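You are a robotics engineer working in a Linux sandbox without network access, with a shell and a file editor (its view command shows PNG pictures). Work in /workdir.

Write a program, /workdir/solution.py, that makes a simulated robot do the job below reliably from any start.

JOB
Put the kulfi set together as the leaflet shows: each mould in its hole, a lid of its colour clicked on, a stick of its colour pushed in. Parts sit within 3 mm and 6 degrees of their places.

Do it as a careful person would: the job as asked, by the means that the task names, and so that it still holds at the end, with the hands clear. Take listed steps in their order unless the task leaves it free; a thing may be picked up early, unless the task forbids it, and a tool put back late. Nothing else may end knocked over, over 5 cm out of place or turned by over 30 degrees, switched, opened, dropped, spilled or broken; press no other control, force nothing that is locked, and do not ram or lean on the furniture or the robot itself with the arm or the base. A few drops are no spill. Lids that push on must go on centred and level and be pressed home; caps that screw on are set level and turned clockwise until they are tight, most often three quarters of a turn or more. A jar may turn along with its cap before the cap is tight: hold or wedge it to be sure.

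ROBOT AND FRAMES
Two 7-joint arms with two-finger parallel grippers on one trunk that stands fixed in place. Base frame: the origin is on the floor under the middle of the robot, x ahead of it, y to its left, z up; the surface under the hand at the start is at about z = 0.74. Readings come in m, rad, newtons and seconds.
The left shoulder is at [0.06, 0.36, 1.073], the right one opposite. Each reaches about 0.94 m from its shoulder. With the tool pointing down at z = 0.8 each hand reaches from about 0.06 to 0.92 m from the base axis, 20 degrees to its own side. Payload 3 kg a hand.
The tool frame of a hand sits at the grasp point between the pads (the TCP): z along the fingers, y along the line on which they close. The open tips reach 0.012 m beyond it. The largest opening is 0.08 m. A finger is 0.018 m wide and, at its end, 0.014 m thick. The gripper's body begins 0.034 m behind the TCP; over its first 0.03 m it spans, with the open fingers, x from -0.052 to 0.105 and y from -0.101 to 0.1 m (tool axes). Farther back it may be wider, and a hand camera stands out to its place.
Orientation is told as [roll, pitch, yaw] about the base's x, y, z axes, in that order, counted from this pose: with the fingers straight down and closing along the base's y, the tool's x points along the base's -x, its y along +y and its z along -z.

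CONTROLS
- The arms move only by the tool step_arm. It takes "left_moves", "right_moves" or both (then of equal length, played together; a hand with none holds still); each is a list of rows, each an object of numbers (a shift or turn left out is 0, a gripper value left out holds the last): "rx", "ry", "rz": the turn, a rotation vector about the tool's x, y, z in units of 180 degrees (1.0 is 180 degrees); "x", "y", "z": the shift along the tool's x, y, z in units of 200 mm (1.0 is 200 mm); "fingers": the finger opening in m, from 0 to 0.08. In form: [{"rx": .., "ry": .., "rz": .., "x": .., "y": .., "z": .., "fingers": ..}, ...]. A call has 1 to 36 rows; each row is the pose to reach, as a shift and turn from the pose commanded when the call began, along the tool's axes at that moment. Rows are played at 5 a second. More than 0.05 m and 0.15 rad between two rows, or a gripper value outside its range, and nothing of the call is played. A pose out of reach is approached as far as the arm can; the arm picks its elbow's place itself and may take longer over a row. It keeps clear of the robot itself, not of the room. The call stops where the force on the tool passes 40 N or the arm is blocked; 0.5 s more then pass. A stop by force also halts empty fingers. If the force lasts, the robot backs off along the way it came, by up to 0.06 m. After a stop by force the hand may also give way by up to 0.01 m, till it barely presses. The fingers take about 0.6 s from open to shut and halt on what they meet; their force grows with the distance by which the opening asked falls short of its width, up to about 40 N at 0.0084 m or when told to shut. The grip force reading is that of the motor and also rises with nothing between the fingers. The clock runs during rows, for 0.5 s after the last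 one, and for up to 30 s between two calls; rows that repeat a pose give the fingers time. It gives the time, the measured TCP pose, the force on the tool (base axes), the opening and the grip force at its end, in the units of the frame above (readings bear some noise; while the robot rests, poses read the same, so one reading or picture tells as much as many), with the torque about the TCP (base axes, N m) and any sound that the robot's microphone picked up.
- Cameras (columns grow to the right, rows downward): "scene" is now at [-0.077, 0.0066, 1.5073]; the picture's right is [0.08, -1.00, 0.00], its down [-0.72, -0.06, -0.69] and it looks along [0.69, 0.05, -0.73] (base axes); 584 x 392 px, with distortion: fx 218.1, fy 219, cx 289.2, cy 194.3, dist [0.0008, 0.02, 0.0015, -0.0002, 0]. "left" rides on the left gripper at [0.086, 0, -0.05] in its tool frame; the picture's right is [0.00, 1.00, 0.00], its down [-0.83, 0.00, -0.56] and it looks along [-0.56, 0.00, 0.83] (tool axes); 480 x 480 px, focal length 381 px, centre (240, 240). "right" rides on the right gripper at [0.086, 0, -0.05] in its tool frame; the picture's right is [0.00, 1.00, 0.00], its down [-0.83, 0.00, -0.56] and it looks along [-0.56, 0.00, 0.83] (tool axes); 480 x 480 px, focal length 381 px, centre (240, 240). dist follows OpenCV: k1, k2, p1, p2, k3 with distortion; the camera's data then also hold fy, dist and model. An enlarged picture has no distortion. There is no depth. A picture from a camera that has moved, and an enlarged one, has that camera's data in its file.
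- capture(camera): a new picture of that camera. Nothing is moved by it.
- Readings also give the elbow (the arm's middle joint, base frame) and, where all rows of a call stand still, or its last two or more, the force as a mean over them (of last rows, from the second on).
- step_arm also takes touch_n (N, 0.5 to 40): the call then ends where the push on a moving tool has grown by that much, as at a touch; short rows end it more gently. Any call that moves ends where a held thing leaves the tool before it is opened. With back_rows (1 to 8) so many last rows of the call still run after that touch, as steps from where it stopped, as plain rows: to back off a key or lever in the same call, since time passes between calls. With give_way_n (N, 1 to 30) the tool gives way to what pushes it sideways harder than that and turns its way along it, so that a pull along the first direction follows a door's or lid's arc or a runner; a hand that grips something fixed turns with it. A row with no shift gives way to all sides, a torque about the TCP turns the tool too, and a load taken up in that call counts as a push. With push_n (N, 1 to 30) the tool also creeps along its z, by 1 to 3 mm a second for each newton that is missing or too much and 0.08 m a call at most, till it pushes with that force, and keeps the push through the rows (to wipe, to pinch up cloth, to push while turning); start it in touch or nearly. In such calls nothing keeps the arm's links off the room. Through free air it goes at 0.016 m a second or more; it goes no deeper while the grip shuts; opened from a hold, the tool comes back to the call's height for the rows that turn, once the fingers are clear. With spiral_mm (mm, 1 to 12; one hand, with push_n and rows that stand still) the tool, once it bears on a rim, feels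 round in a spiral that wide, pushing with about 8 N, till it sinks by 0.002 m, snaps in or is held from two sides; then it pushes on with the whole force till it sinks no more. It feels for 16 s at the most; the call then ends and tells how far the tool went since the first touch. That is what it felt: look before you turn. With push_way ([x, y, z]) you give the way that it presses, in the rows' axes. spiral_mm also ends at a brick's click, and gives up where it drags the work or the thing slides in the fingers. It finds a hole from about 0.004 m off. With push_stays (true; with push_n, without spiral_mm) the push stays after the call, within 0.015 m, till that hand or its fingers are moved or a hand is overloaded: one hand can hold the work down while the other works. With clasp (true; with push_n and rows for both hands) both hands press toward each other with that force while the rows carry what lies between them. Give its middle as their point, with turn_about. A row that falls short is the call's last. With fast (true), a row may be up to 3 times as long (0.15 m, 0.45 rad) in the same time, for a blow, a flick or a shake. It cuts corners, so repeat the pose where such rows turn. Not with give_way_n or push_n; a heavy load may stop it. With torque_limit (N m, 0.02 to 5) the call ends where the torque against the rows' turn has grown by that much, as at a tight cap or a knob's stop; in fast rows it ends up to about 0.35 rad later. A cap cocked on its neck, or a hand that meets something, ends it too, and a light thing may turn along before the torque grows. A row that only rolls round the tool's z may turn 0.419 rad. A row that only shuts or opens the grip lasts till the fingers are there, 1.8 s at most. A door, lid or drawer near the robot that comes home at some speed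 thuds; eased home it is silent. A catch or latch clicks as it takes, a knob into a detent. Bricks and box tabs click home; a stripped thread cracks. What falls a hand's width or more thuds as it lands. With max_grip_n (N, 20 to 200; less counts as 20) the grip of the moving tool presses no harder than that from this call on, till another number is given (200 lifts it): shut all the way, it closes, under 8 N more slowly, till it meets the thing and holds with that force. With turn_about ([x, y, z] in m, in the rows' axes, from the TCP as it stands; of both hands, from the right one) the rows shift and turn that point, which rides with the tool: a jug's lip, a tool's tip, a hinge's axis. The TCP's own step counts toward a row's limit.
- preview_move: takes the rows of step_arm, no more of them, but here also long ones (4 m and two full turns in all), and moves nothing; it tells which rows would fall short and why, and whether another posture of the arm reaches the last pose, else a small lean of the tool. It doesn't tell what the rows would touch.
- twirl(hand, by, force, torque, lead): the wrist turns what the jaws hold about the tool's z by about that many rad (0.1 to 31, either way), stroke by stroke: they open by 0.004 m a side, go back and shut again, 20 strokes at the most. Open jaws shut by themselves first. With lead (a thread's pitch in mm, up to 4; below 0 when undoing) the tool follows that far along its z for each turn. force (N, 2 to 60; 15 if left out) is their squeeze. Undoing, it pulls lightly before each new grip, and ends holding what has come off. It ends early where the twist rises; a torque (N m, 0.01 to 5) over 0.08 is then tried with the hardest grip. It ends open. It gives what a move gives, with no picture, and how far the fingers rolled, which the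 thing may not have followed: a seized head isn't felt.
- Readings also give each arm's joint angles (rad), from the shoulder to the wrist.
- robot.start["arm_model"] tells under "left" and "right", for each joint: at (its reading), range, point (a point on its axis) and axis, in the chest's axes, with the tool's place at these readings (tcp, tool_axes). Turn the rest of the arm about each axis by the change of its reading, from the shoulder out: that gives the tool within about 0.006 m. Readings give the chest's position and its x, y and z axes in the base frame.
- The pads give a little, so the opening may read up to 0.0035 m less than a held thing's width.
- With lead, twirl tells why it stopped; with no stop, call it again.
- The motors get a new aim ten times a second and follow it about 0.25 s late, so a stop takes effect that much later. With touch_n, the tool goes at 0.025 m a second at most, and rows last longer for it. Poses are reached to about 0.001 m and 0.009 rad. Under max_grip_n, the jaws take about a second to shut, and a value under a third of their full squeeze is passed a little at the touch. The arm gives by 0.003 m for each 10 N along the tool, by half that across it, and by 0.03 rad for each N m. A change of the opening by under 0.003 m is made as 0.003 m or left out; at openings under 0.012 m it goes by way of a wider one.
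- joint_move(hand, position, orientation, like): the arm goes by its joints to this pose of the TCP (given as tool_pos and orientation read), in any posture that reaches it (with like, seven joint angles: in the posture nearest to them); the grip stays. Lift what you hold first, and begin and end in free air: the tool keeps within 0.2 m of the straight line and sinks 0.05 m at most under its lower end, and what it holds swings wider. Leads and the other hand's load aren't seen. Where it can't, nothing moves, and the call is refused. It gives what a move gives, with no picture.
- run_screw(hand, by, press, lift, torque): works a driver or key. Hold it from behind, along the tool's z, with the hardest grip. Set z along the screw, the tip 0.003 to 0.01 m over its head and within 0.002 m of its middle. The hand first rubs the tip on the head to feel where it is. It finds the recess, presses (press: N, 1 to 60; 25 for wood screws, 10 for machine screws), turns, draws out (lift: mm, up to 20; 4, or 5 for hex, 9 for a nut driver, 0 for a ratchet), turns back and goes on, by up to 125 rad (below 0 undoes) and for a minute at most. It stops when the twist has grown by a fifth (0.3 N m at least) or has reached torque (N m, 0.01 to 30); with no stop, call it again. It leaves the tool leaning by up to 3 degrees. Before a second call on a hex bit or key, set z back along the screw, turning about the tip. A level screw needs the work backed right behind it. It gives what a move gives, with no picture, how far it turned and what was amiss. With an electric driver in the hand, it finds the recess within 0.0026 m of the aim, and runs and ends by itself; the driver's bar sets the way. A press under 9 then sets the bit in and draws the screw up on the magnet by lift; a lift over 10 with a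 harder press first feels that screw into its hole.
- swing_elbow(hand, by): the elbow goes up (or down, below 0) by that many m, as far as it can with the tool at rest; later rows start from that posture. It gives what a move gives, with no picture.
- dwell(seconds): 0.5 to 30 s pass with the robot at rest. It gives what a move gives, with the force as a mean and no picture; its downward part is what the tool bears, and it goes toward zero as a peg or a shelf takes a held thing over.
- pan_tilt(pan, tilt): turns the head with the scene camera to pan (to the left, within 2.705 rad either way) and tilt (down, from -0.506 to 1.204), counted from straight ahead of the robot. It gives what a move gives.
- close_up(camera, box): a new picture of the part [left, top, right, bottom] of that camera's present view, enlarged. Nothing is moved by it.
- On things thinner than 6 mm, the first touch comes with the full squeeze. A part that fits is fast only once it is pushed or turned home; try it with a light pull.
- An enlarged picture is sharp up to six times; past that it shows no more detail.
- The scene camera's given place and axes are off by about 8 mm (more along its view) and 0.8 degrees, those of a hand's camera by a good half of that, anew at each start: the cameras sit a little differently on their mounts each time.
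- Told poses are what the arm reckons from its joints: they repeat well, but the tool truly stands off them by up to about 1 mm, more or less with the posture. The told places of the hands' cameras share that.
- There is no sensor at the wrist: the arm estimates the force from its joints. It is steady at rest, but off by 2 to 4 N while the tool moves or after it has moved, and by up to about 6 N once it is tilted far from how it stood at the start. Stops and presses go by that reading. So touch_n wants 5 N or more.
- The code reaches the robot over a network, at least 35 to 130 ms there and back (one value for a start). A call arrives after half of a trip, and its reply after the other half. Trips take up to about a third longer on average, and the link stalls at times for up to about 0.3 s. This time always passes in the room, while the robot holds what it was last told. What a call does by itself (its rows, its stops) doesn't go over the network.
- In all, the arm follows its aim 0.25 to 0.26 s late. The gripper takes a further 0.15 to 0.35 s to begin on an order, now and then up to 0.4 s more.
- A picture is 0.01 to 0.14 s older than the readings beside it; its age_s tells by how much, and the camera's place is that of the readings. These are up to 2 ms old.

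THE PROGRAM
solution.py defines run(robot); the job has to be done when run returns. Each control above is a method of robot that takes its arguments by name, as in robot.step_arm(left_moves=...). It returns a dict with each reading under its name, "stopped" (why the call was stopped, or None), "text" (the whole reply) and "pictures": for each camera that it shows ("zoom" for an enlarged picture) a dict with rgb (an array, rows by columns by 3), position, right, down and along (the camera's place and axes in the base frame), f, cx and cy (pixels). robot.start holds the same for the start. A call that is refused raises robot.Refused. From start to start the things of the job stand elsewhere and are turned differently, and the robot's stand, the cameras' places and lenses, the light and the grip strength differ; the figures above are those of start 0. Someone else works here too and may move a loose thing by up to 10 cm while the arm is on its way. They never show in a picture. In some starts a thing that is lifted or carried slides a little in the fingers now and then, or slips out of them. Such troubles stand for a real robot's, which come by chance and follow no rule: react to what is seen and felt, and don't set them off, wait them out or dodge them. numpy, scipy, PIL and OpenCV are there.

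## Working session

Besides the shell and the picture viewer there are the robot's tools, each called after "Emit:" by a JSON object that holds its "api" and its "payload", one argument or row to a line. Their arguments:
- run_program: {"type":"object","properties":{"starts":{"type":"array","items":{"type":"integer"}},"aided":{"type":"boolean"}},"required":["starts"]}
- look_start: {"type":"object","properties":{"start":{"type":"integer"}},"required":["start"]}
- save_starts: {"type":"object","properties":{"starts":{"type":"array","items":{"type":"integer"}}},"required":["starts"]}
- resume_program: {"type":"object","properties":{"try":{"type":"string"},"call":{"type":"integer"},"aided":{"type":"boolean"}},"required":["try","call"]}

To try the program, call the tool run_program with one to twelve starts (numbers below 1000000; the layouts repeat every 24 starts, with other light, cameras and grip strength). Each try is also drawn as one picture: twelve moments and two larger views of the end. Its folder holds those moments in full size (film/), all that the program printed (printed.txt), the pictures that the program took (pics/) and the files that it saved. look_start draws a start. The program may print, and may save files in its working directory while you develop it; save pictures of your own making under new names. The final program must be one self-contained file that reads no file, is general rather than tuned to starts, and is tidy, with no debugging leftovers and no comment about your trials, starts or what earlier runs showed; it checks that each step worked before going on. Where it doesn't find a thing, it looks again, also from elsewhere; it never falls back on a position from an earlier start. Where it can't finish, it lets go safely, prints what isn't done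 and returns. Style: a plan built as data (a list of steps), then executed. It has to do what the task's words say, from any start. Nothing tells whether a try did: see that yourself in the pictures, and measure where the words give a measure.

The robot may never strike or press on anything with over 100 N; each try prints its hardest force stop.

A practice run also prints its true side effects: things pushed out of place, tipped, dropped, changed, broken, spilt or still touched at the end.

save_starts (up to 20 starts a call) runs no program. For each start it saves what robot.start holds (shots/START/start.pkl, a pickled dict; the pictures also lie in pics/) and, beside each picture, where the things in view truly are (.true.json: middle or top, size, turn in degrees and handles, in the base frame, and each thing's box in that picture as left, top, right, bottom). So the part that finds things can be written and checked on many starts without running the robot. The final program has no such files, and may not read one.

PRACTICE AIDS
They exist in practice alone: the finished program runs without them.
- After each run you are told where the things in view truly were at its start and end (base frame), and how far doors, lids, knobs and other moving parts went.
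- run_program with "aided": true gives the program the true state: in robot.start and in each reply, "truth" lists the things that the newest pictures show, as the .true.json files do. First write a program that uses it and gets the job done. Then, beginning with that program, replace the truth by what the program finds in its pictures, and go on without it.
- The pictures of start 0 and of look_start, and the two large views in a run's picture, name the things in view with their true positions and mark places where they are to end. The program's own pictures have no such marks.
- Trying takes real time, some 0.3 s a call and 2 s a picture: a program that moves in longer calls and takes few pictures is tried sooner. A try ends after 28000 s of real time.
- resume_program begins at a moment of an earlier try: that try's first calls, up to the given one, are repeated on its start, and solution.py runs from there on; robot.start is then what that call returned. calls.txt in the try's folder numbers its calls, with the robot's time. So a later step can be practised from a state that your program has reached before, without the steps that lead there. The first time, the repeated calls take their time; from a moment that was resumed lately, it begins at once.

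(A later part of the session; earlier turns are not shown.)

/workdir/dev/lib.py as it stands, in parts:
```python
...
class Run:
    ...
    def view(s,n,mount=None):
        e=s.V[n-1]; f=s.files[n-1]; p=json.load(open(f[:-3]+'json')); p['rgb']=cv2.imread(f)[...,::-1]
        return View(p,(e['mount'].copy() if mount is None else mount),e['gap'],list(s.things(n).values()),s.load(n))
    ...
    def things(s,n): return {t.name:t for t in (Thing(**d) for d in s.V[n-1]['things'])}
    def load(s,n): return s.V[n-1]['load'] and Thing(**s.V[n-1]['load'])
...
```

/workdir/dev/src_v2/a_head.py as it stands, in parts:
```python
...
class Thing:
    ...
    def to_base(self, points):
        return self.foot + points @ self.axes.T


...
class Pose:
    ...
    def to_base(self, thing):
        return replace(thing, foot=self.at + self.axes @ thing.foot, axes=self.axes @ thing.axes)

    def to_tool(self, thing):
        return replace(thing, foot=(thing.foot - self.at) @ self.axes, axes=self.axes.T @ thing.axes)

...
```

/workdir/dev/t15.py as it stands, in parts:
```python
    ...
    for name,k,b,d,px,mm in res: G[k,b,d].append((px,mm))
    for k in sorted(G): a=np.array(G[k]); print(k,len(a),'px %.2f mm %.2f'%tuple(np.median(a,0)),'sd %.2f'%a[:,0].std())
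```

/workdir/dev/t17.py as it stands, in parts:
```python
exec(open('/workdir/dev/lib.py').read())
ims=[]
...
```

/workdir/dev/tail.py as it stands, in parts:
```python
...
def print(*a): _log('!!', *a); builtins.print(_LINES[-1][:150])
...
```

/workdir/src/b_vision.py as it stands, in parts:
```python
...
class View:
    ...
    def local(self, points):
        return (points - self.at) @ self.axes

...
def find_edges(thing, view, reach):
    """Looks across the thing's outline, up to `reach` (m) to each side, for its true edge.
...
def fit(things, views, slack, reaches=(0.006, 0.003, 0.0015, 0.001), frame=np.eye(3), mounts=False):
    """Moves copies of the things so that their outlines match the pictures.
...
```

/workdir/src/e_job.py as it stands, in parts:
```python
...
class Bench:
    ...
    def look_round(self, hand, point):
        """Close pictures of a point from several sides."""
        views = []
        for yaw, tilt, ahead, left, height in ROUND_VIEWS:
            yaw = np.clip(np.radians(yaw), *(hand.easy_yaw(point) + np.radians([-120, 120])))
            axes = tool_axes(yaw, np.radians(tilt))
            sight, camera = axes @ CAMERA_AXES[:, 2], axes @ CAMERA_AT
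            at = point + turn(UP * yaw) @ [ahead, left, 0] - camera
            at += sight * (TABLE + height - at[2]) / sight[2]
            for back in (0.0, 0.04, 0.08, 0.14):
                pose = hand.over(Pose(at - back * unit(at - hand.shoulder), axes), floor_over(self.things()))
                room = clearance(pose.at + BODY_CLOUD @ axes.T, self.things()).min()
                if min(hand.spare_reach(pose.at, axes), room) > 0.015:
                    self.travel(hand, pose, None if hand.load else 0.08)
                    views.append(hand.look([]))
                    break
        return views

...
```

View /workdir/dev/v.png

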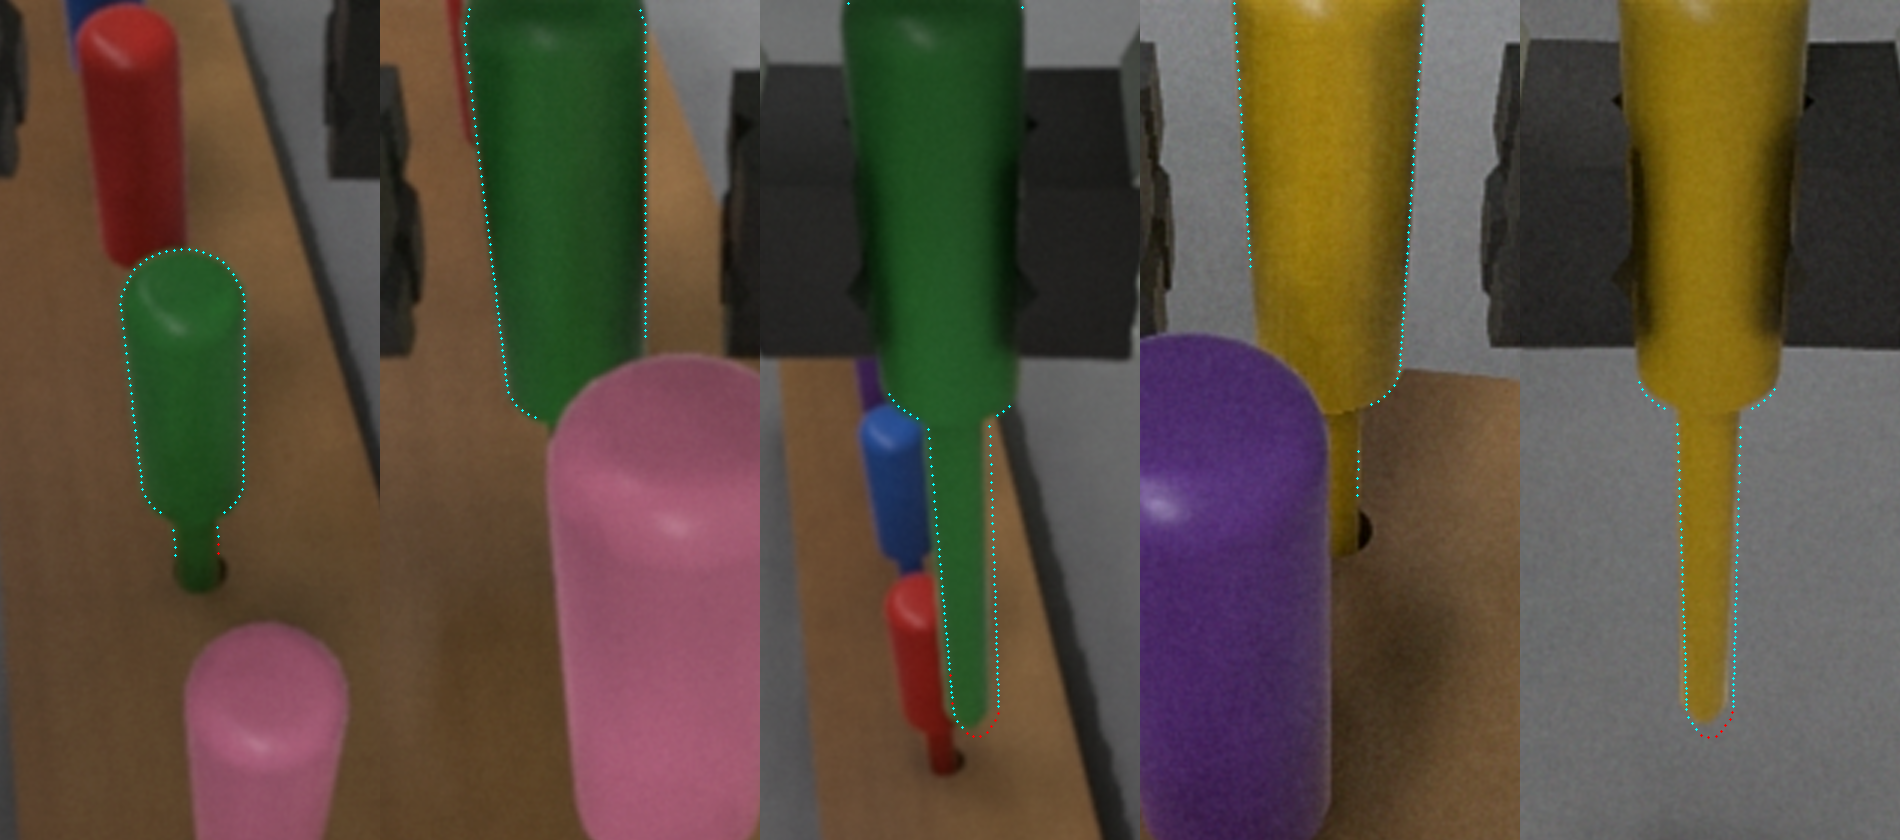

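```bash
cd /workdir && cat > dev/t18.py <<'E'
exec(open('/workdir/dev/lib.py').read())
from collections import defaultdict
G=defaultdict(list); Z=[]
for name in [f'016_start{k}' for k in range(6)]:
    r=Run(name)
    for n in range(4,len(r.V)+1):
        L=r.load(n)
        if not L or L.kind!='stick' or r.load(n-1) or r.load(n-3) or r.V[n-1]['side']!=r.V[n-4]['side']: continue
        vs=[r.view(k) for k in (n-3,n-2,n-1)]
        t=r.things(n-1)[L.name]; t=replace(t,foot=np.r_[t.foot[:2],0.7455])
        t=fit([t],vs,resting)[0]
        Z.append([(fit([t],[v],close_by)[0].middle-t.middle)[2]*1e3 for v in vs]+[(fit([t],vs,close_by)[0].middle-t.middle)[2]*1e3])
        u=r.view(n); h=u.tool.to_base(vs[2].tool.to_tool(replace(t,sunk=0.)))
        h=fit([h],[u],[0,0.002,0,0.03,0.2,0],frame=u.tool.axes)[0]
        for tag,v,k in [(0,vs[0],t),(1,vs[1],t),(2,vs[2],t),('held',u,h)]:
            P,nn,o,ok=find_edges(k,v,0.001)
            hh=(P-k.foot)@k.axis; dd=v.local(P)[:,2]
            for a,oo,di in zip(hh[ok],o[ok],dd[ok]):
                band='tip' if a<0.0042 else 'shaft' if a<0.0575 else 'shoulder' if a<0.0582 else 'handle' if a<0.0888 else 'top'
                G[band,str(tag)].append((oo,oo*di/v.f*1e3))
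for k in sorted(G): a=np.array(G[k]); print(k,len(a),'px %.2f mm %.2f'%tuple(np.median(a,0)),'sd %.2f'%a[:,0].std())
print(np.mean(Z,0),np.std(Z,0))
E
python dev/t18.py
```

```text
('handle', '0') 907 px -0.41 mm -0.17 sd 0.47
('handle', '1') 1569 px -0.42 mm -0.14 sd 0.51
('handle', '2') 2604 px -0.43 mm -0.10 sd 0.51
('handle', 'held') 11 px -0.37 mm -0.08 sd 0.84
('shaft', '0') 70 px -0.30 mm -0.15 sd 0.45
('shaft', '1') 237 px -0.38 mm -0.15 sd 0.46
('shaft', '2') 409 px -0.44 mm -0.13 sd 0.45
('shaft', 'held') 2529 px -0.42 mm -0.13 sd 0.40
('shoulder', '0') 287 px -0.09 mm -0.04 sd 0.41
('shoulder', '1') 358 px 0.01 mm 0.00 sd 0.50
('shoulder', '2') 325 px 0.07 mm 0.02 sd 0.60
('shoulder', 'held') 222 px 0.50 mm 0.13 sd 0.92
('tip', 'held') 333 px 0.20 mm 0.08 sd 0.59
('top', '0') 639 px -0.03 mm -0.01 sd 0.44
('top', '1') 840 px -0.46 mm -0.14 sd 0.69
('top', '2') 91 px -0.44 mm -0.09 sd 0.58
('top', 'held') 55 px -0.38 mm -0.08 sd 0.53
[-1.44 -1.28 -0.88 -1.07] [0.97 0.59 0.45 0.57]
```

```bash
cd /workdir && wc -l src/*.py && cat src/a_head.py src/b_vision.py
```

```text
  220 src/a_head.py
  542 src/b_vision.py
  185 src/c_arms.py
  168 src/d_planner.py
  515 src/e_job.py
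   53 src/f_run.py
 1683 total
"""Puts the kulfi set together as its leaflet shows.

The hand cameras survey the table, are calibrated on what they see, and read the
leaflet.  The stand is drawn to where both hands reach it well.  Then every mould,
lid and stick is looked at, picked, measured in the fingers, lined up with its seat,
pressed home and checked.  The steps are the list that make_plan() builds.
"""
import itertools
from dataclasses import dataclass, field, replace

import cv2
import numpy as np
from scipy.spatial.transform import Rotation

# ---------------------------------------------------------------- the things (m)

TABLE = 0.74
UP = np.array([0.0, 0.0, 1.0])

# Hue (degrees) and least saturation, with the table taken as grey.
PAINTS = {"red": (3, 0.50), "yellow": (47, 0.58), "green": (123, 0.36), "blue": (219, 0.42),
          "purple": (272, 0.34), "pink": (337, 0.25), "wood": (27, 0.36)}
COLOURS = [name for name in PAINTS if name != "wood"]
LABEL = {name: i + 1 for i, name in enumerate(PAINTS)}
GREY, UNSEEN = 0, 255

# Each part is a stack of convex pieces, each piece a list of circles (radius, height).
SHAPES = {
    "mould": [[(0.0137, 0.0), (0.0211, 0.073), (0.0211, 0.080)]],
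    "lid": [[(0.0248, 0.0), (0.0248, 0.011)], [(0.008, 0.011), (0.008, 0.018)]],
    "stick": [[(0.0017, 0.0), (0.003, 0.004), (0.003, 0.058)],
              [(0.0065, 0.058), (0.0065, 0.089), (0.0056, 0.0912), (0.0035, 0.092)]],
}
HEIGHT = {"mould": 0.080, "lid": 0.018, "stick": 0.092, "stand": 0.050, "rack": 0.040}
RADIUS = {"mould": 0.021, "lid": 0.025, "stick": 0.0065}
LOOSE_FOOT = {"mould": 0.0, "lid": 0.0, "stick": 0.005}        # over the table; sticks in the rack
SEATED_FOOT = {"mould": 0.008, "lid": 0.080, "stick": 0.040}   # over the table, when home
ENTRY = {"mould": 0.042, "lid": 0.008, "stick": 0.058}         # from meeting its seat to home
MOUTH_RADIUS = 0.0196

RACK_HALF = np.array([0.140, 0.028])
STAND_HALF = np.array([0.108, 0.070])
BOXES = {"rack": RACK_HALF, "stand": STAND_HALF}
HOLE_RADIUS = 0.0187
HOLES = np.array([[i * 0.070, j * 0.035] for j in (1, -1) for i in (-1, 0, 1)])

# The leaflet leans back on a prop.  Its extent counts from the middle of its last panel.
LEAFLET_PITCH, LEAFLET_PANEL_Z, LEAFLET_LEAN = 0.0344, 0.043, np.radians(30)
LEAFLET_ACROSS, LEAFLET_UP = (-0.355, 0.085), (-0.05, 0.28)

WORK_AREA = (0.30, 1.06, -0.66, 0.80)   # x from, x to, y from, y to


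def turn(vector):
    return Rotation.from_rotvec(vector).as_matrix()


def unit(vector):
    return vector / np.linalg.norm(vector, axis=-1, keepdims=True)


def heading(angle):
    return np.array([np.cos(angle), np.sin(angle), 0.0])


def wrap(angle):
    return (angle + np.pi) % (2 * np.pi) - np.pi


def bearing(vector):
    return np.arctan2(vector[..., 1], vector[..., 0])


def length(vector):
    return np.linalg.norm(vector, axis=-1)


def angle_between(a, b):
    return float(np.arctan2(length(np.cross(a, b)), a @ b))


def swing(a, b):
    """The least turn that takes the direction a to b."""
    return turn(unit(np.cross(a, b) + [1e-12, 0, 0]) * angle_between(a, b))


class Trouble(Exception):
    """A step did not go as it should; it may be tried again."""


class Moved(Trouble):
    """Something is not where it was; the table has to be looked over."""


@dataclass
class Thing:
    """A part or the stand: the middle of its foot, and its axes (z is its own up)."""
    kind: str
    colour: str
    foot: np.ndarray
    axes: np.ndarray = field(default_factory=lambda: np.eye(3))
    support: float = 0.0   # share of its outline that the pictures bear out
    sunk: float = 0.0      # how much of it is hidden in a hole

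    @property
    def key(self):
        return self.kind, self.colour

    @property
    def name(self):
        return f"{self.colour} {self.kind}"

    @property
    def axis(self):
        return self.axes[:, 2]

    @property
    def lean(self):
        return angle_between(self.axis, UP)

    @property
    def yaw(self):
        return float(bearing(self.axes[:, 0]))

    @property
    def middle(self):
        return self.at(HEIGHT[self.kind] / 2)

    def posed(self, middle, axis):
        return replace(self, foot=middle - axis * HEIGHT[self.kind] / 2, axes=swing(UP, axis))

    def at(self, height):
        return self.foot + self.axis * height

    def to_base(self, points):
        return self.foot + points @ self.axes.T


@dataclass
class Pose:
    """A place and axes of a hand's tool."""
    at: np.ndarray
    axes: np.ndarray

    def shifted(self, by):
        return Pose(self.at + by, self.axes)

    def at_height(self, z):
        return self.shifted(UP * (z - self.at[2]))

    def to_base(self, thing):
        return replace(thing, foot=self.at + self.axes @ thing.foot, axes=self.axes @ thing.axes)

    def to_tool(self, thing):
        return replace(thing, foot=(thing.foot - self.at) @ self.axes, axes=self.axes.T @ thing.axes)

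    def turn_to(self, other):
        return Rotation.from_matrix(self.axes.T @ other.axes).as_rotvec()


def circle(radius, z, count=60):
    angles = np.linspace(0, 2 * np.pi, count, endpoint=False)
    return np.c_[radius * np.cos(angles), radius * np.sin(angles), np.full(count, z)]


def pieces(thing):
    """The thing's convex pieces as clouds of points in the base frame."""
    if thing.kind == "leaflet":
        return [thing.to_base(np.array(list(itertools.product(LEAFLET_ACROSS, LEAFLET_UP, [0]))))]
    if thing.kind in BOXES:
        corners = itertools.product((-1, 1), (-1, 1), (0, 1))
        return [thing.to_base(np.array(list(corners)) * [*BOXES[thing.kind], HEIGHT[thing.kind]])]
    return [thing.to_base(np.vstack([circle(*c) for c in piece])) for piece in SHAPES[thing.kind]]


def heights(thing):
    """Those of its lowest and its highest point."""
    z = np.vstack(pieces(thing))[:, 2]
    return z.min(), z.max()


def set_on_table(thing):
    return replace(thing, foot=thing.foot + UP * (TABLE - heights(thing)[0]))


def blocks_of(thing):
    """The room that a thing takes, as rounded blocks: x, y, yaw, half length, half width, radius, top."""
    if thing.kind == "leaflet":
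        back = np.cross(UP, thing.axes[:, 0])
        rungs = np.linspace(*LEAFLET_UP, 17)
        return [[*(thing.to_base(np.array([np.mean(LEAFLET_ACROSS), low, 0])) + 0.05 * back)[:2], thing.yaw,
                 np.ptp(LEAFLET_ACROSS) / 2, 0.05, 0, thing.foot[2] + high * thing.axes[2, 1]]
                for low, high in zip(rungs, rungs[1:])]
    top = heights(thing)[1]
    if thing.kind in BOXES:
        return [[*thing.foot[:2], thing.yaw, *BOXES[thing.kind], 0, top]]
    half = HEIGHT[thing.kind] / 2 * np.sin(thing.lean)
    return [[*thing.middle[:2], bearing(thing.axis), half, 0, RADIUS[thing.kind], top]]


def floor_over(things):
    """A height at which a hand passes over all but the leaflet."""
    tops = [heights(thing)[1] for thing in things if thing.kind != "leaflet"]
    return max(tops, default=TABLE + 0.1) + 0.02


def clearance(points, things, enough=0.03):
    """How far each point is from the things, which are taken as solid down to the table."""
    flat = points.reshape(-1, 3)
    least = np.full(len(flat), enough)
    for x, y, yaw, half_x, half_y, radius, top in (block for thing in things for block in blocks_of(thing)):
        span = half_x + half_y + radius + enough
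        near = np.flatnonzero((flat[:, 2] < top + enough) & (np.abs(flat[:, 0] - x) < span)
                              & (np.abs(flat[:, 1] - y) < span))
        local = np.abs((flat[near, :2] - [x, y]) @ turn(UP * yaw)[:2, :2]) - [half_x, half_y]
        aside = (length(local.clip(0)) - radius).clip(0)
        least[near] = np.minimum(least[near], np.hypot(aside, (flat[near, 2] - top).clip(0)))
    return least.reshape(points.shape[:-1])


# ---------------------------------------------------------------- pictures

CAMERA_AT = np.array([0.0865, 0.0, -0.05])   # in the tool's axes
CAMERA_AXES = np.array([[0, -0.8269, -0.5623], [1, 0, 0], [0, -0.5623, 0.8269]])
GRID = 0.002


class View:
    """A hand camera's picture; `mount` is that camera's error (shift, turn) in its own axes.

    `scene` lists the things that may hide one another; `load` is what the hand holds.
    """

    def __init__(self, picture, mount, gap, scene=(), load=None):
        self.mount, self.scene = mount, scene
        self.f = picture["f"]
        self.centre = np.array([picture["cx"], picture["cy"]]) - 0.5
        self.told_at = np.array(picture["position"], float)
        told = np.array([picture[k] for k in ("right", "down", "along")], float).T
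        self.told_axes = Rotation.from_matrix(told).as_matrix()
        tool = Rotation.from_matrix(told @ CAMERA_AXES.T).as_matrix()
        self.tool = Pose(self.told_at - tool @ CAMERA_AT, tool)
        self.gap, self.held = gap, load and self.tool.to_base(load)
        self.rgb = self._balanced(picture["rgb"])
        self.labels, self.tints = self._labelled(1.0), self._labelled(0.55)
        self._blind = None, None

    @property
    def at(self):
        return self.told_at + self.told_axes @ self.mount[:3]

    @property
    def axes(self):
        return self.told_axes @ turn(self.mount[3:])

    @property
    def blind(self):
        """Mask of what the fingers hide."""
        mount, mask = self._blind
        if mask is None or np.abs(mount - self.mount).max() > 0.0005:
            self._blind = mount, mask = self.mount.copy(), self._fingers()
        return mask

    @property
    def masked(self):
        """Mask of what the fingers and their load hide."""
        return self.blind | self.covered(*pieces(self.held)) if self.held else self.blind

    def local(self, points):
        return (points - self.at) @ self.axes

    def project(self, points):
        local = self.local(points)
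        return self.centre + self.f * local[..., :2] / np.maximum(local[..., 2:], 1e-3)

    def on_plane(self, pixels, z):
        rays = np.c_[(np.atleast_2d(pixels) - self.centre) / self.f, np.ones(np.size(pixels) // 2)]
        rays = rays @ self.axes.T
        return self.at + rays * (z - self.at[2]) / rays[:, 2:]

    def from_above(self, image, z, fill):
        """The image laid onto the level plane at z, over the work area (rows x, columns y)."""
        corner = np.array([WORK_AREA[0], WORK_AREA[2], z]) - self.at
        lens = np.array([[self.f, 0, self.centre[0]], [0, self.f, self.centre[1]], [0, 0, 1]])
        warp = lens @ self.axes.T @ np.array([[0, GRID, 0], [GRID, 0, 0], corner]).T
        size = (round((WORK_AREA[3] - WORK_AREA[2]) / GRID), round((WORK_AREA[1] - WORK_AREA[0]) / GRID))
        flat = cv2.warpPerspective(image, warp, size, borderValue=fill,
                                   flags=cv2.INTER_NEAREST | cv2.WARP_INVERSE_MAP)
        depth = warp[2, 0] * np.arange(size[0]) + warp[2, 1] * np.arange(size[1])[:, None] + warp[2, 2]
        flat[depth < 0.02] = fill
        return flat

    def covered(self, *clouds):
        """Mask of the convex hulls of some clouds of points."""
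        mask = np.zeros(self.labels.shape, np.uint8)
        for cloud in clouds:
            if self.local(cloud)[:, 2].min() > 0.005:
                cv2.fillConvexPoly(mask, cv2.convexHull(np.int32(np.round(self.project(cloud)))), 1)
        return mask > 0

    def shows(self, points, key):
        """Which of the points of a thing are in the picture, neither hidden nor in front of their own colour."""
        others = [thing for thing in self.scene if thing.key != key]
        blind = self.blind if self.held and self.held.key == key else self.masked
        blind = blind | self.covered(*[piece for thing in others if thing.colour == key[1] for piece in pieces(thing)])
        clear = sample(np.uint8(blind), self.project(points)[:, None], 1)[:, 0] == 0
        clear &= self.local(points)[:, 2] > 0.03
        if clear.any() and others:
            rays = self.at - points[clear]
            steps = np.arange(0.003, 0.2, 0.006)[:, None, None]
            along = points[clear] + unit(rays) * np.minimum(steps, length(rays)[:, None])
            clear[clear] = clearance(along, others, 1e-4).min(0) > 0
        return clear

    @staticmethod
    def _balanced(rgb):
        rgb = rgb.astype(np.float32)
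        some = rgb[::4, ::4].reshape(-1, 3) + 1
        some = some[some.min(1) > 35]
        grey = np.ones(3, np.float32) * 100
        for limit in (0.33, 0.12):
            scaled = some / grey
            dull = 1 - scaled.min(1) / scaled.max(1) < limit
            if dull.sum() > 100:
                level = some[dull].mean(1, keepdims=True)
                grey = np.median(some[dull] / level, axis=0) * np.median(level)
        return (rgb / grey).astype(np.float32)

    def _labelled(self, strictness):
        hue, saturation, value = cv2.split(cv2.cvtColor(cv2.GaussianBlur(self.rgb, (0, 0), 0.7),
                                                        cv2.COLOR_RGB2HSV))
        hues, least = np.array(list(PAINTS.values()), np.float32).T
        off = np.abs((hue[..., None] - hues + 180) % 360 - 180)
        nearest = off.argmin(-1)
        painted = (off.min(-1) < 21) & (saturation > strictness * least[nearest]) & (saturation * value > 0.07 * strictness)
        return np.where(painted, nearest + 1, GREY).astype(np.uint8)

    def _fingers(self):
        clouds = []
        for side in (1, -1):
            for ends in (((0.012, 0.0, 0.015), (-0.007, 0.0, 0.015)),
                         ((-0.007, 0.008, 0.015), (-0.034, 0.016, 0.027))):
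                cloud = [[x, side * (self.gap / 2 + y), z] for z, inner, outer in ends
                         for y in (inner, outer) for x in (-0.010, 0.010)]
                clouds.append(self.tool.at + np.array(cloud) @ self.tool.axes.T)
        calibrated = np.any(self.mount)
        margin = 9 if calibrated else 61
        return cv2.dilate(self.covered(*clouds).astype(np.uint8), np.ones((margin, margin))) > 0


def sample(image, pixels, fill=0, smooth=False):
    pixels = np.clip(pixels, -9, 9999).astype(np.float32)
    return cv2.remap(image, pixels[..., 0], pixels[..., 1],
                     cv2.INTER_LINEAR if smooth else cv2.INTER_NEAREST, borderValue=fill)


# ---------------------------------------------------------------- fitting outlines

def part_outline(part, view):
    """Points on the part's silhouette, and its outward normals there in the picture."""
    clouds = pieces(part)
    flats = [view.project(cloud) for cloud in clouds]
    orders = [cv2.convexHull(np.float32(flat), returnPoints=False)[:, 0] for flat in flats]
    points, normals, owners = [], [], []
    borders = []
    for k, (cloud, flat, order) in enumerate(zip(clouds, flats, orders)):
        start, end = order, np.roll(order, -1)
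        sides = flat[end] - flat[start]
        lengths = np.linalg.norm(sides, axis=1) + 1e-9
< truncated lines 378-474 >
...own, -6) & (shifted(colour, -6).min(-1) > 0.75)
    elif outline is mouth_outline:
        strength = fall.mean(-1)
        right = shifted(tinted, -3)
    else:
        chroma = fall - fall.mean(-1, keepdims=True)
        strength = np.linalg.norm(chroma, axis=-1) + 0.5 * np.abs(fall.mean(-1))
        # A mould's glossy wall turns grey toward its outline, so its colour may lie farther in.
        depths = (3, 6, pad // 2, pad) if thing.kind == "mould" else (3, 6)
        right = np.any([shifted(tinted, -by) for by in depths], axis=0) & ~shifted(own, 4) & ~shifted(own, 7)
    right &= ~shifted(hidden, -4) & ~shifted(hidden, 4) & (strength > 0.035)
    right[:, 1:-1] &= (strength[:, 1:-1] >= strength[:, :-2]) & (strength[:, 1:-1] >= strength[:, 2:])
    right[:, [0, -1]] = False
    steps = steps[pad:-pad]
    score = right * np.sqrt(np.abs(strength)) * np.exp(-0.7 * (steps / span) ** 2)
    rows, best = np.arange(len(points)), np.clip(score.argmax(1), 1, len(steps) - 2)
    before, peak, after = (strength[rows, best + k] for k in (-1, 0, 1))
    between = np.clip(0.25 * (after - before) / np.maximum(2 * peak - before - after, 1e-6), -0.5, 0.5)
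    return points, normals, steps[best] + between, score.max(1) > 0


def fit(things, views, slack, reaches=(0.006, 0.003, 0.0015, 0.001), frame=np.eye(3), mounts=False):
    """Moves copies of the things so that their outlines match the pictures.

    `slack` is how far each may be off: three shifts and three turns along `frame`, or a
    function of the thing that gives these.  With `mounts`, the cameras' mounts are fitted too.
    """
    things = [replace(thing) for thing in things]
    cameras = list({id(view.mount): view.mount for view in views}.values()) if mounts else []
    slacks = [slack(thing) if callable(slack) else slack for thing in things]
    slacks += [[0.006] * 3 + [0.012] * 3] * len(cameras)
    stiffness = 1 / np.maximum(np.ravel(slacks), 1e-7) ** 2
    moved = np.r_[np.zeros(6 * len(things)), np.ravel(cameras)]
    for reach in reaches:
        blocks = []
        for (k, thing), view in itertools.product(enumerate(things), views):
            points, normals, offsets, found = find_edges(thing, view, reach)
            if found.sum() < 6:
                continue
            points, normals, local = points[found], normals[found], view.local(points[found])
            slope = np.c_[normals, -np.sum(normals * local[:, :2], axis=1) / local[:, 2]]
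            slope *= view.f / local[:, 2:]
            in_base = slope @ view.axes.T
            arms = points - thing.middle
            rows = np.c_[in_base @ frame, np.cross(arms, in_base) @ frame]
            columns = np.arange(6) + 6 * k
            for c, camera in enumerate(cameras):
                if camera is view.mount:
                    rows = np.c_[rows, -slope, -np.cross(local, slope)]
                    columns = np.r_[columns, np.arange(6) + 6 * (len(things) + c)]
            spread = max(0.6, 0.35 * reach * view.f / local[:, 2].mean())
            blocks.append((rows, columns, offsets[found], spread))
        step = np.zeros(len(moved))
        for softness in (3, 1.5, 1, 1):
            matrix, pull = np.diag(stiffness), -stiffness * moved
            for rows, columns, offsets, spread in blocks:
                misses = (offsets - rows @ step[columns]) / (spread * softness)
                weights = min(1, 40 / len(rows)) / spread ** 2 / (1 + misses ** 2) ** 2
                matrix[np.ix_(columns, columns)] += rows.T @ (rows * weights[:, None])
                pull[columns] += rows.T @ (offsets * weights)
            step = np.linalg.solve(matrix, pull)
        moved += step
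        for thing, change in zip(things, step.reshape(-1, 6)):
            middle = thing.middle + frame @ change[:3]
            thing.axes = turn(frame @ change[3:]) @ thing.axes
            thing.foot = middle - thing.axis * HEIGHT[thing.kind] / 2
        for camera, change in zip(cameras, step.reshape(-1, 6)[len(things):]):
            camera += change
    for thing in things:
        thing.support = support(thing, views)
    return things


def support(thing, views, within=0.0012):
    """The share of the thing's outline that lies on edges of its colour."""
    hits, shown = 0, 0
    for view in views:
        points, _, offsets, found = find_edges(thing, view, within)
        if len(points):
            limit = np.maximum(2.4, within * view.f / view.local(points)[:, 2])
            hits += np.sum(found & (np.abs(offsets) < limit))
            shown += len(points)
    return hits / (shown + 10)


def resting(thing):
    """The slack of a thing at rest: standing on the table or in the rack, or else fallen."""
    if thing.kind == "stand":
        return [0.02, 0.02, 0, 0, 0, 0.2]
    if thing.lean > 0.1:
        return [0.02, 0.02, 0.0005, 0.02, 0.02, 0.3]
    return [0.02, 0.02, 0, 0.03, 0.03, 0] if thing.kind == "stick" else [0.02, 0.02, 0, 0, 0, 0]


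def close_by(thing):
    """The same in a close picture, where its size tells how far off it is better than the arm does."""
    return np.maximum(resting(thing), [0, 0, 0.002, 0, 0, 0])


# ---------------------------------------------------------------- finding things

# Discs (radius, height) well inside each part.
CORES = {"mould": [(0.012, 0.030), (0.015, 0.055), (0.018, 0.078)],
         "lid": [(0.021, 0.002), (0.022, 0.010)],
         "stick": [(0.004, 0.063), (0.004, 0.075), (0.004, 0.087)]}


def grid_point(row, column, z):
    return np.array([WORK_AREA[0] + row * GRID, WORK_AREA[2] + column * GRID, z])


def disc(radius):
    reach = round(radius / GRID)
    kernel = np.hypot(*np.mgrid[-reach:reach + 1, -reach:reach + 1]) <= reach + 0.3
    return np.float32(kernel / kernel.sum())


def peaks(score, count, least):
    score = score.copy()
    for _ in range(count):
        row, column = np.unravel_index(score.argmax(), score.shape)
        if score[row, column] < least:
            return
        yield row, column
        cv2.circle(score, (int(column), int(row)), round(0.03 / GRID), 0, -1)


def best_places(views, images, z, masks, step):
    """Where a flat pattern at height z lies: (score, yaw, place), best first.

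    `masks` gives the pattern's bright region and its darker ones, from its own coordinates.
    """
    total, count = 0, 0
    for view, image in zip(views, images):
        flat = view.from_above(np.where(view.masked, -1, image).astype(np.float32), z, -1)[::2, ::2]
        total, count = total + flat.clip(0), count + (flat >= 0)
    mosaic = np.float32(total / (count + 0.05))
    cells = np.moveaxis(np.mgrid[-42:43, -42:43], 0, -1) * 2 * GRID
    options = []
    for yaw in np.radians(np.arange(0, 180, step)):
        bright, *darker = [cv2.filter2D(mosaic, -1, np.float32(mask / mask.sum()))
                           for mask in masks(cells @ turn(UP * yaw)[:2, :2])]
        score = np.prod([(bright - level).clip(0) for level in darker], axis=0)
        row, column = np.unravel_index(score.argmax(), score.shape)
        options.append((score.max(), yaw, grid_point(2 * row, 2 * column, TABLE)))
    return sorted(options, key=lambda option: -option[0])


def find_stand(views):
    """The white plate with six holes."""
    def masks(local):
        edge = (np.abs(local) - STAND_HALF).max(-1)
        hole = np.linalg.norm(local[:, :, None] - HOLES, axis=-1).min(-1) - HOLE_RADIUS
        return (edge < -0.003) & (hole > 0.003), hole < -0.003, (edge > 0.004) & (edge < 0.018)

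    whites = [np.minimum(view.rgb.min(-1), 1.8) for view in views]
    stands = [Thing("stand", "white", foot, turn(UP * yaw))
              for _, yaw, foot in best_places(views, whites, TABLE + HEIGHT["stand"], masks, 6)[:3]]
    return max(fit(stands, views, resting, (0.010, 0.006, 0.003, 0.0015)), key=lambda s: s.support)


def find_rack(views):
    """The wooden block that the sticks come in."""
    def masks(local):
        edge = (np.abs(local) - RACK_HALF).max(-1)
        return edge < 0, (edge > 0.002) & (edge < 0.016)

    woods = [view.labels == LABEL["wood"] for view in views]
    score, yaw, foot = best_places(views, woods, TABLE + HEIGHT["rack"], masks, 2)[0]
    return Thing("rack", "wood", foot, turn(UP * yaw), score)


def read_leaflet(view):
    """The leaflet's "from above" panel: its colours, row by row from the top left, and its pose."""
    discs = []
    for colour in COLOURS:
        mask = cv2.morphologyEx(np.uint8(view.labels == LABEL[colour]), cv2.MORPH_CLOSE, np.ones((3, 3)))
        for contour in cv2.findContours(mask, cv2.RETR_EXTERNAL, cv2.CHAIN_APPROX_NONE)[0]:
            area = cv2.contourArea(contour)
            if area > 60 and len(contour) > 5:
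                centre, (short, long), _ = cv2.fitEllipse(contour)
                if abs(area - np.pi / 4 * short * long) < 0.05 * area and long < 2 * short:
                    discs.append((colour, np.array(centre), area))
    lattice = np.array([[i, j, 0.0] for j in (0.5, -0.5) for i in (-1, 0, 1)]) * LEAFLET_PITCH
    for _, middle, area in discs:
        six = [d for d in discs if np.linalg.norm(d[1] - middle) < 2.7 * area ** 0.5 and 0.6 < d[2] / area < 1.6]
        if sorted(d[0] for d in six) != sorted(COLOURS):
            continue
        spots = view.on_plane(np.array([d[1] for d in six]), TABLE + LEAFLET_PANEL_Z)
        spots -= spots.mean(0)
        right = np.linalg.svd(spots)[2][0]
        right *= -np.sign(right[1])
        far_first = np.argsort(-spots @ np.cross(UP, right))
        order = [k for row in far_first.reshape(2, 3) for k in sorted(row, key=lambda k: spots[k] @ right)]
        pixels = np.array([six[k][1] for k in order])
        heights = TABLE + LEAFLET_PANEL_Z + lattice[:, 1] * np.cos(LEAFLET_LEAN)
        spots = np.array([view.on_plane(pixel, z)[0] for pixel, z in zip(pixels, heights)])
        right = unit(lattice[:, 0] @ spots)
        up = UP * np.cos(LEAFLET_LEAN) + np.cross(UP, right) * np.sin(LEAFLET_LEAN)
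        panel = Thing("leaflet", "white", spots.mean(0), np.array([right, up, np.cross(right, up)]).T)
        if np.abs(panel.to_base(lattice) - spots).max() < 0.15 * LEAFLET_PITCH:
            return [six[k][0] for k in order], panel
    return None


def paint_maps(views, known):
    """The pictures' labels, unseen where the hand or a known thing is in the way."""
    maps = []
    for view in views:
        labels = np.where(view.masked, UNSEEN, view.labels).astype(np.uint8)
        for thing in known:
            cover = cv2.dilate(np.uint8(view.covered(*pieces(thing))), np.ones((7, 7))) > 0
            own = thing.kind == "leaflet" or labels == LABEL.get(thing.colour, GREY)
            labels[cover & own] = UNSEEN
        maps.append(labels)
    return maps


def votes(views, maps, colour, discs):
    """How far the pictures agree, at each place of the table, on discs (radius, z) of this colour."""
    counts = np.zeros(2, object)
    for radius, z in discs:
        flats = np.array([view.from_above(labels, z, UNSEEN) for view, labels in zip(views, maps)])
        for k, label in enumerate((LABEL[colour], GREY)):
            counts[k] += cv2.filter2D(np.float32((flats == label).sum(0)), -1, disc(radius)) / len(discs)
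    return counts[0] / (counts[0] + 2 * counts[1] + 1)


def find_upright(key, views, maps):
    """The likeliest place of a part that stands on the table or in the rack."""
    kind, colour = key
    z = TABLE + LOOSE_FOOT[kind]
    score = votes(views, maps, colour, [(radius, z + height) for radius, height in CORES[kind]])
    guesses = [Thing(kind, colour, grid_point(row, column, z), sunk=HEIGHT["rack"] * (kind == "stick"))
               for row, column in peaks(score, 3, 0.2)]
    return max(fit(guesses, views, resting), key=lambda part: part.support) if guesses else None


def find_paint(colour, views, maps):
    """Points where the pictures agree on something of this colour, the likeliest first."""
    levels = TABLE + np.arange(0.006, 0.12, 0.008)
    scores = np.array([votes(views, maps, colour, [(0.004, z)]) for z in levels])
    blurred = np.array([cv2.GaussianBlur(score, (0, 0), 3) for score in scores])
    return [grid_point(row, column, levels[blurred[:, row, column].argmax()])
            for row, column in peaks(blurred.max(0), 3, 0.12)]


def find_fallen(key, point, views, maps):
    """The pose, however it is turned, in which a part near the point best covers its paint."""
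    part = Thing(*key, point)
    sights = []
    for view, labels in zip(views, maps):
        near = view.covered(point + np.array(list(itertools.product((-0.06, 0.06), repeat=3))))
        paint = (labels == LABEL[part.colour]) & near
        if paint.sum() > 40:
            sights.append((view, np.where(paint, 1.0, np.where(labels == GREY, -1.0, 0.0))[::2, ::2], paint.sum() / 4))
    if len(sights) < 2:
        return None
    clouds = [np.vstack([circle(*c, 16) for c in piece]) - UP * HEIGHT[part.kind] / 2 for piece in SHAPES[part.kind]]

    def mismatch(middle, axes):
        total = 0
        for view, worth, area in sights:
            mask = np.zeros(worth.shape, np.uint8)
            for cloud in clouds:
                flat = np.clip(view.project(middle + cloud @ axes.T), -999, 999)
                cv2.fillConvexPoly(mask, cv2.convexHull(np.int32(8 * flat)), 1, shift=4)
            total -= worth[mask > 0].sum() / area
        return total / len(sights)

    def climbed(middle, axes, steps):
        best = mismatch(middle, axes)
        for step in steps:
            for change in np.vstack([np.eye(5), -np.eye(5)] * 2) * step:
                other = middle + change[:3], axes @ turn(np.r_[30 * change[3:], 0])
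                if mismatch(*other) < best:
                    (middle, axes), best = other, mismatch(*other)
        return best, middle, axes

    directions = [heading(yaw) * np.sin(lean) + UP * np.cos(lean) for lean in np.linspace(0, np.pi, 5)
                  for yaw in np.linspace(0, 2 * np.pi, round(1 + 9 * np.sin(lean)), endpoint=False)]
    rough = sorted((climbed(point, swing(UP, axis), (0.010, 0.005)) for axis in directions), key=lambda r: r[0])
    fine = [climbed(middle, axes, (0.005, 0.003, 0.002, 0.001)) for _, middle, axes in rough[:5]]
    guesses = [part.posed(middle, axes[:, 2]) for _, middle, axes in fine]
    guesses = fit(guesses, views, [0.004, 0.004, 0.004, 0.15, 0.15, 0.15], (0.004, 0.003, 0.0015, 0.001))
    return max(guesses, key=lambda guess: guess.support - mismatch(guess.middle, guess.axes))


def stray_paint(view, point):
    """Whether a picture shows, close to the point, a part's colour where no such part is known."""
    labels = paint_maps([view], view.scene)[0]
    near = view.covered(np.r_[point[:2], TABLE] + np.vstack([circle(0.09, 0.0), circle(0.06, 0.03)]))
    stray = near & np.isin(labels, [LABEL[colour] for colour in COLOURS])
    width = max(5, round(0.008 * view.f / view.local(point)[2]))
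    return cv2.erode(np.uint8(stray), np.ones((width, width)), borderValue=0).any()
```

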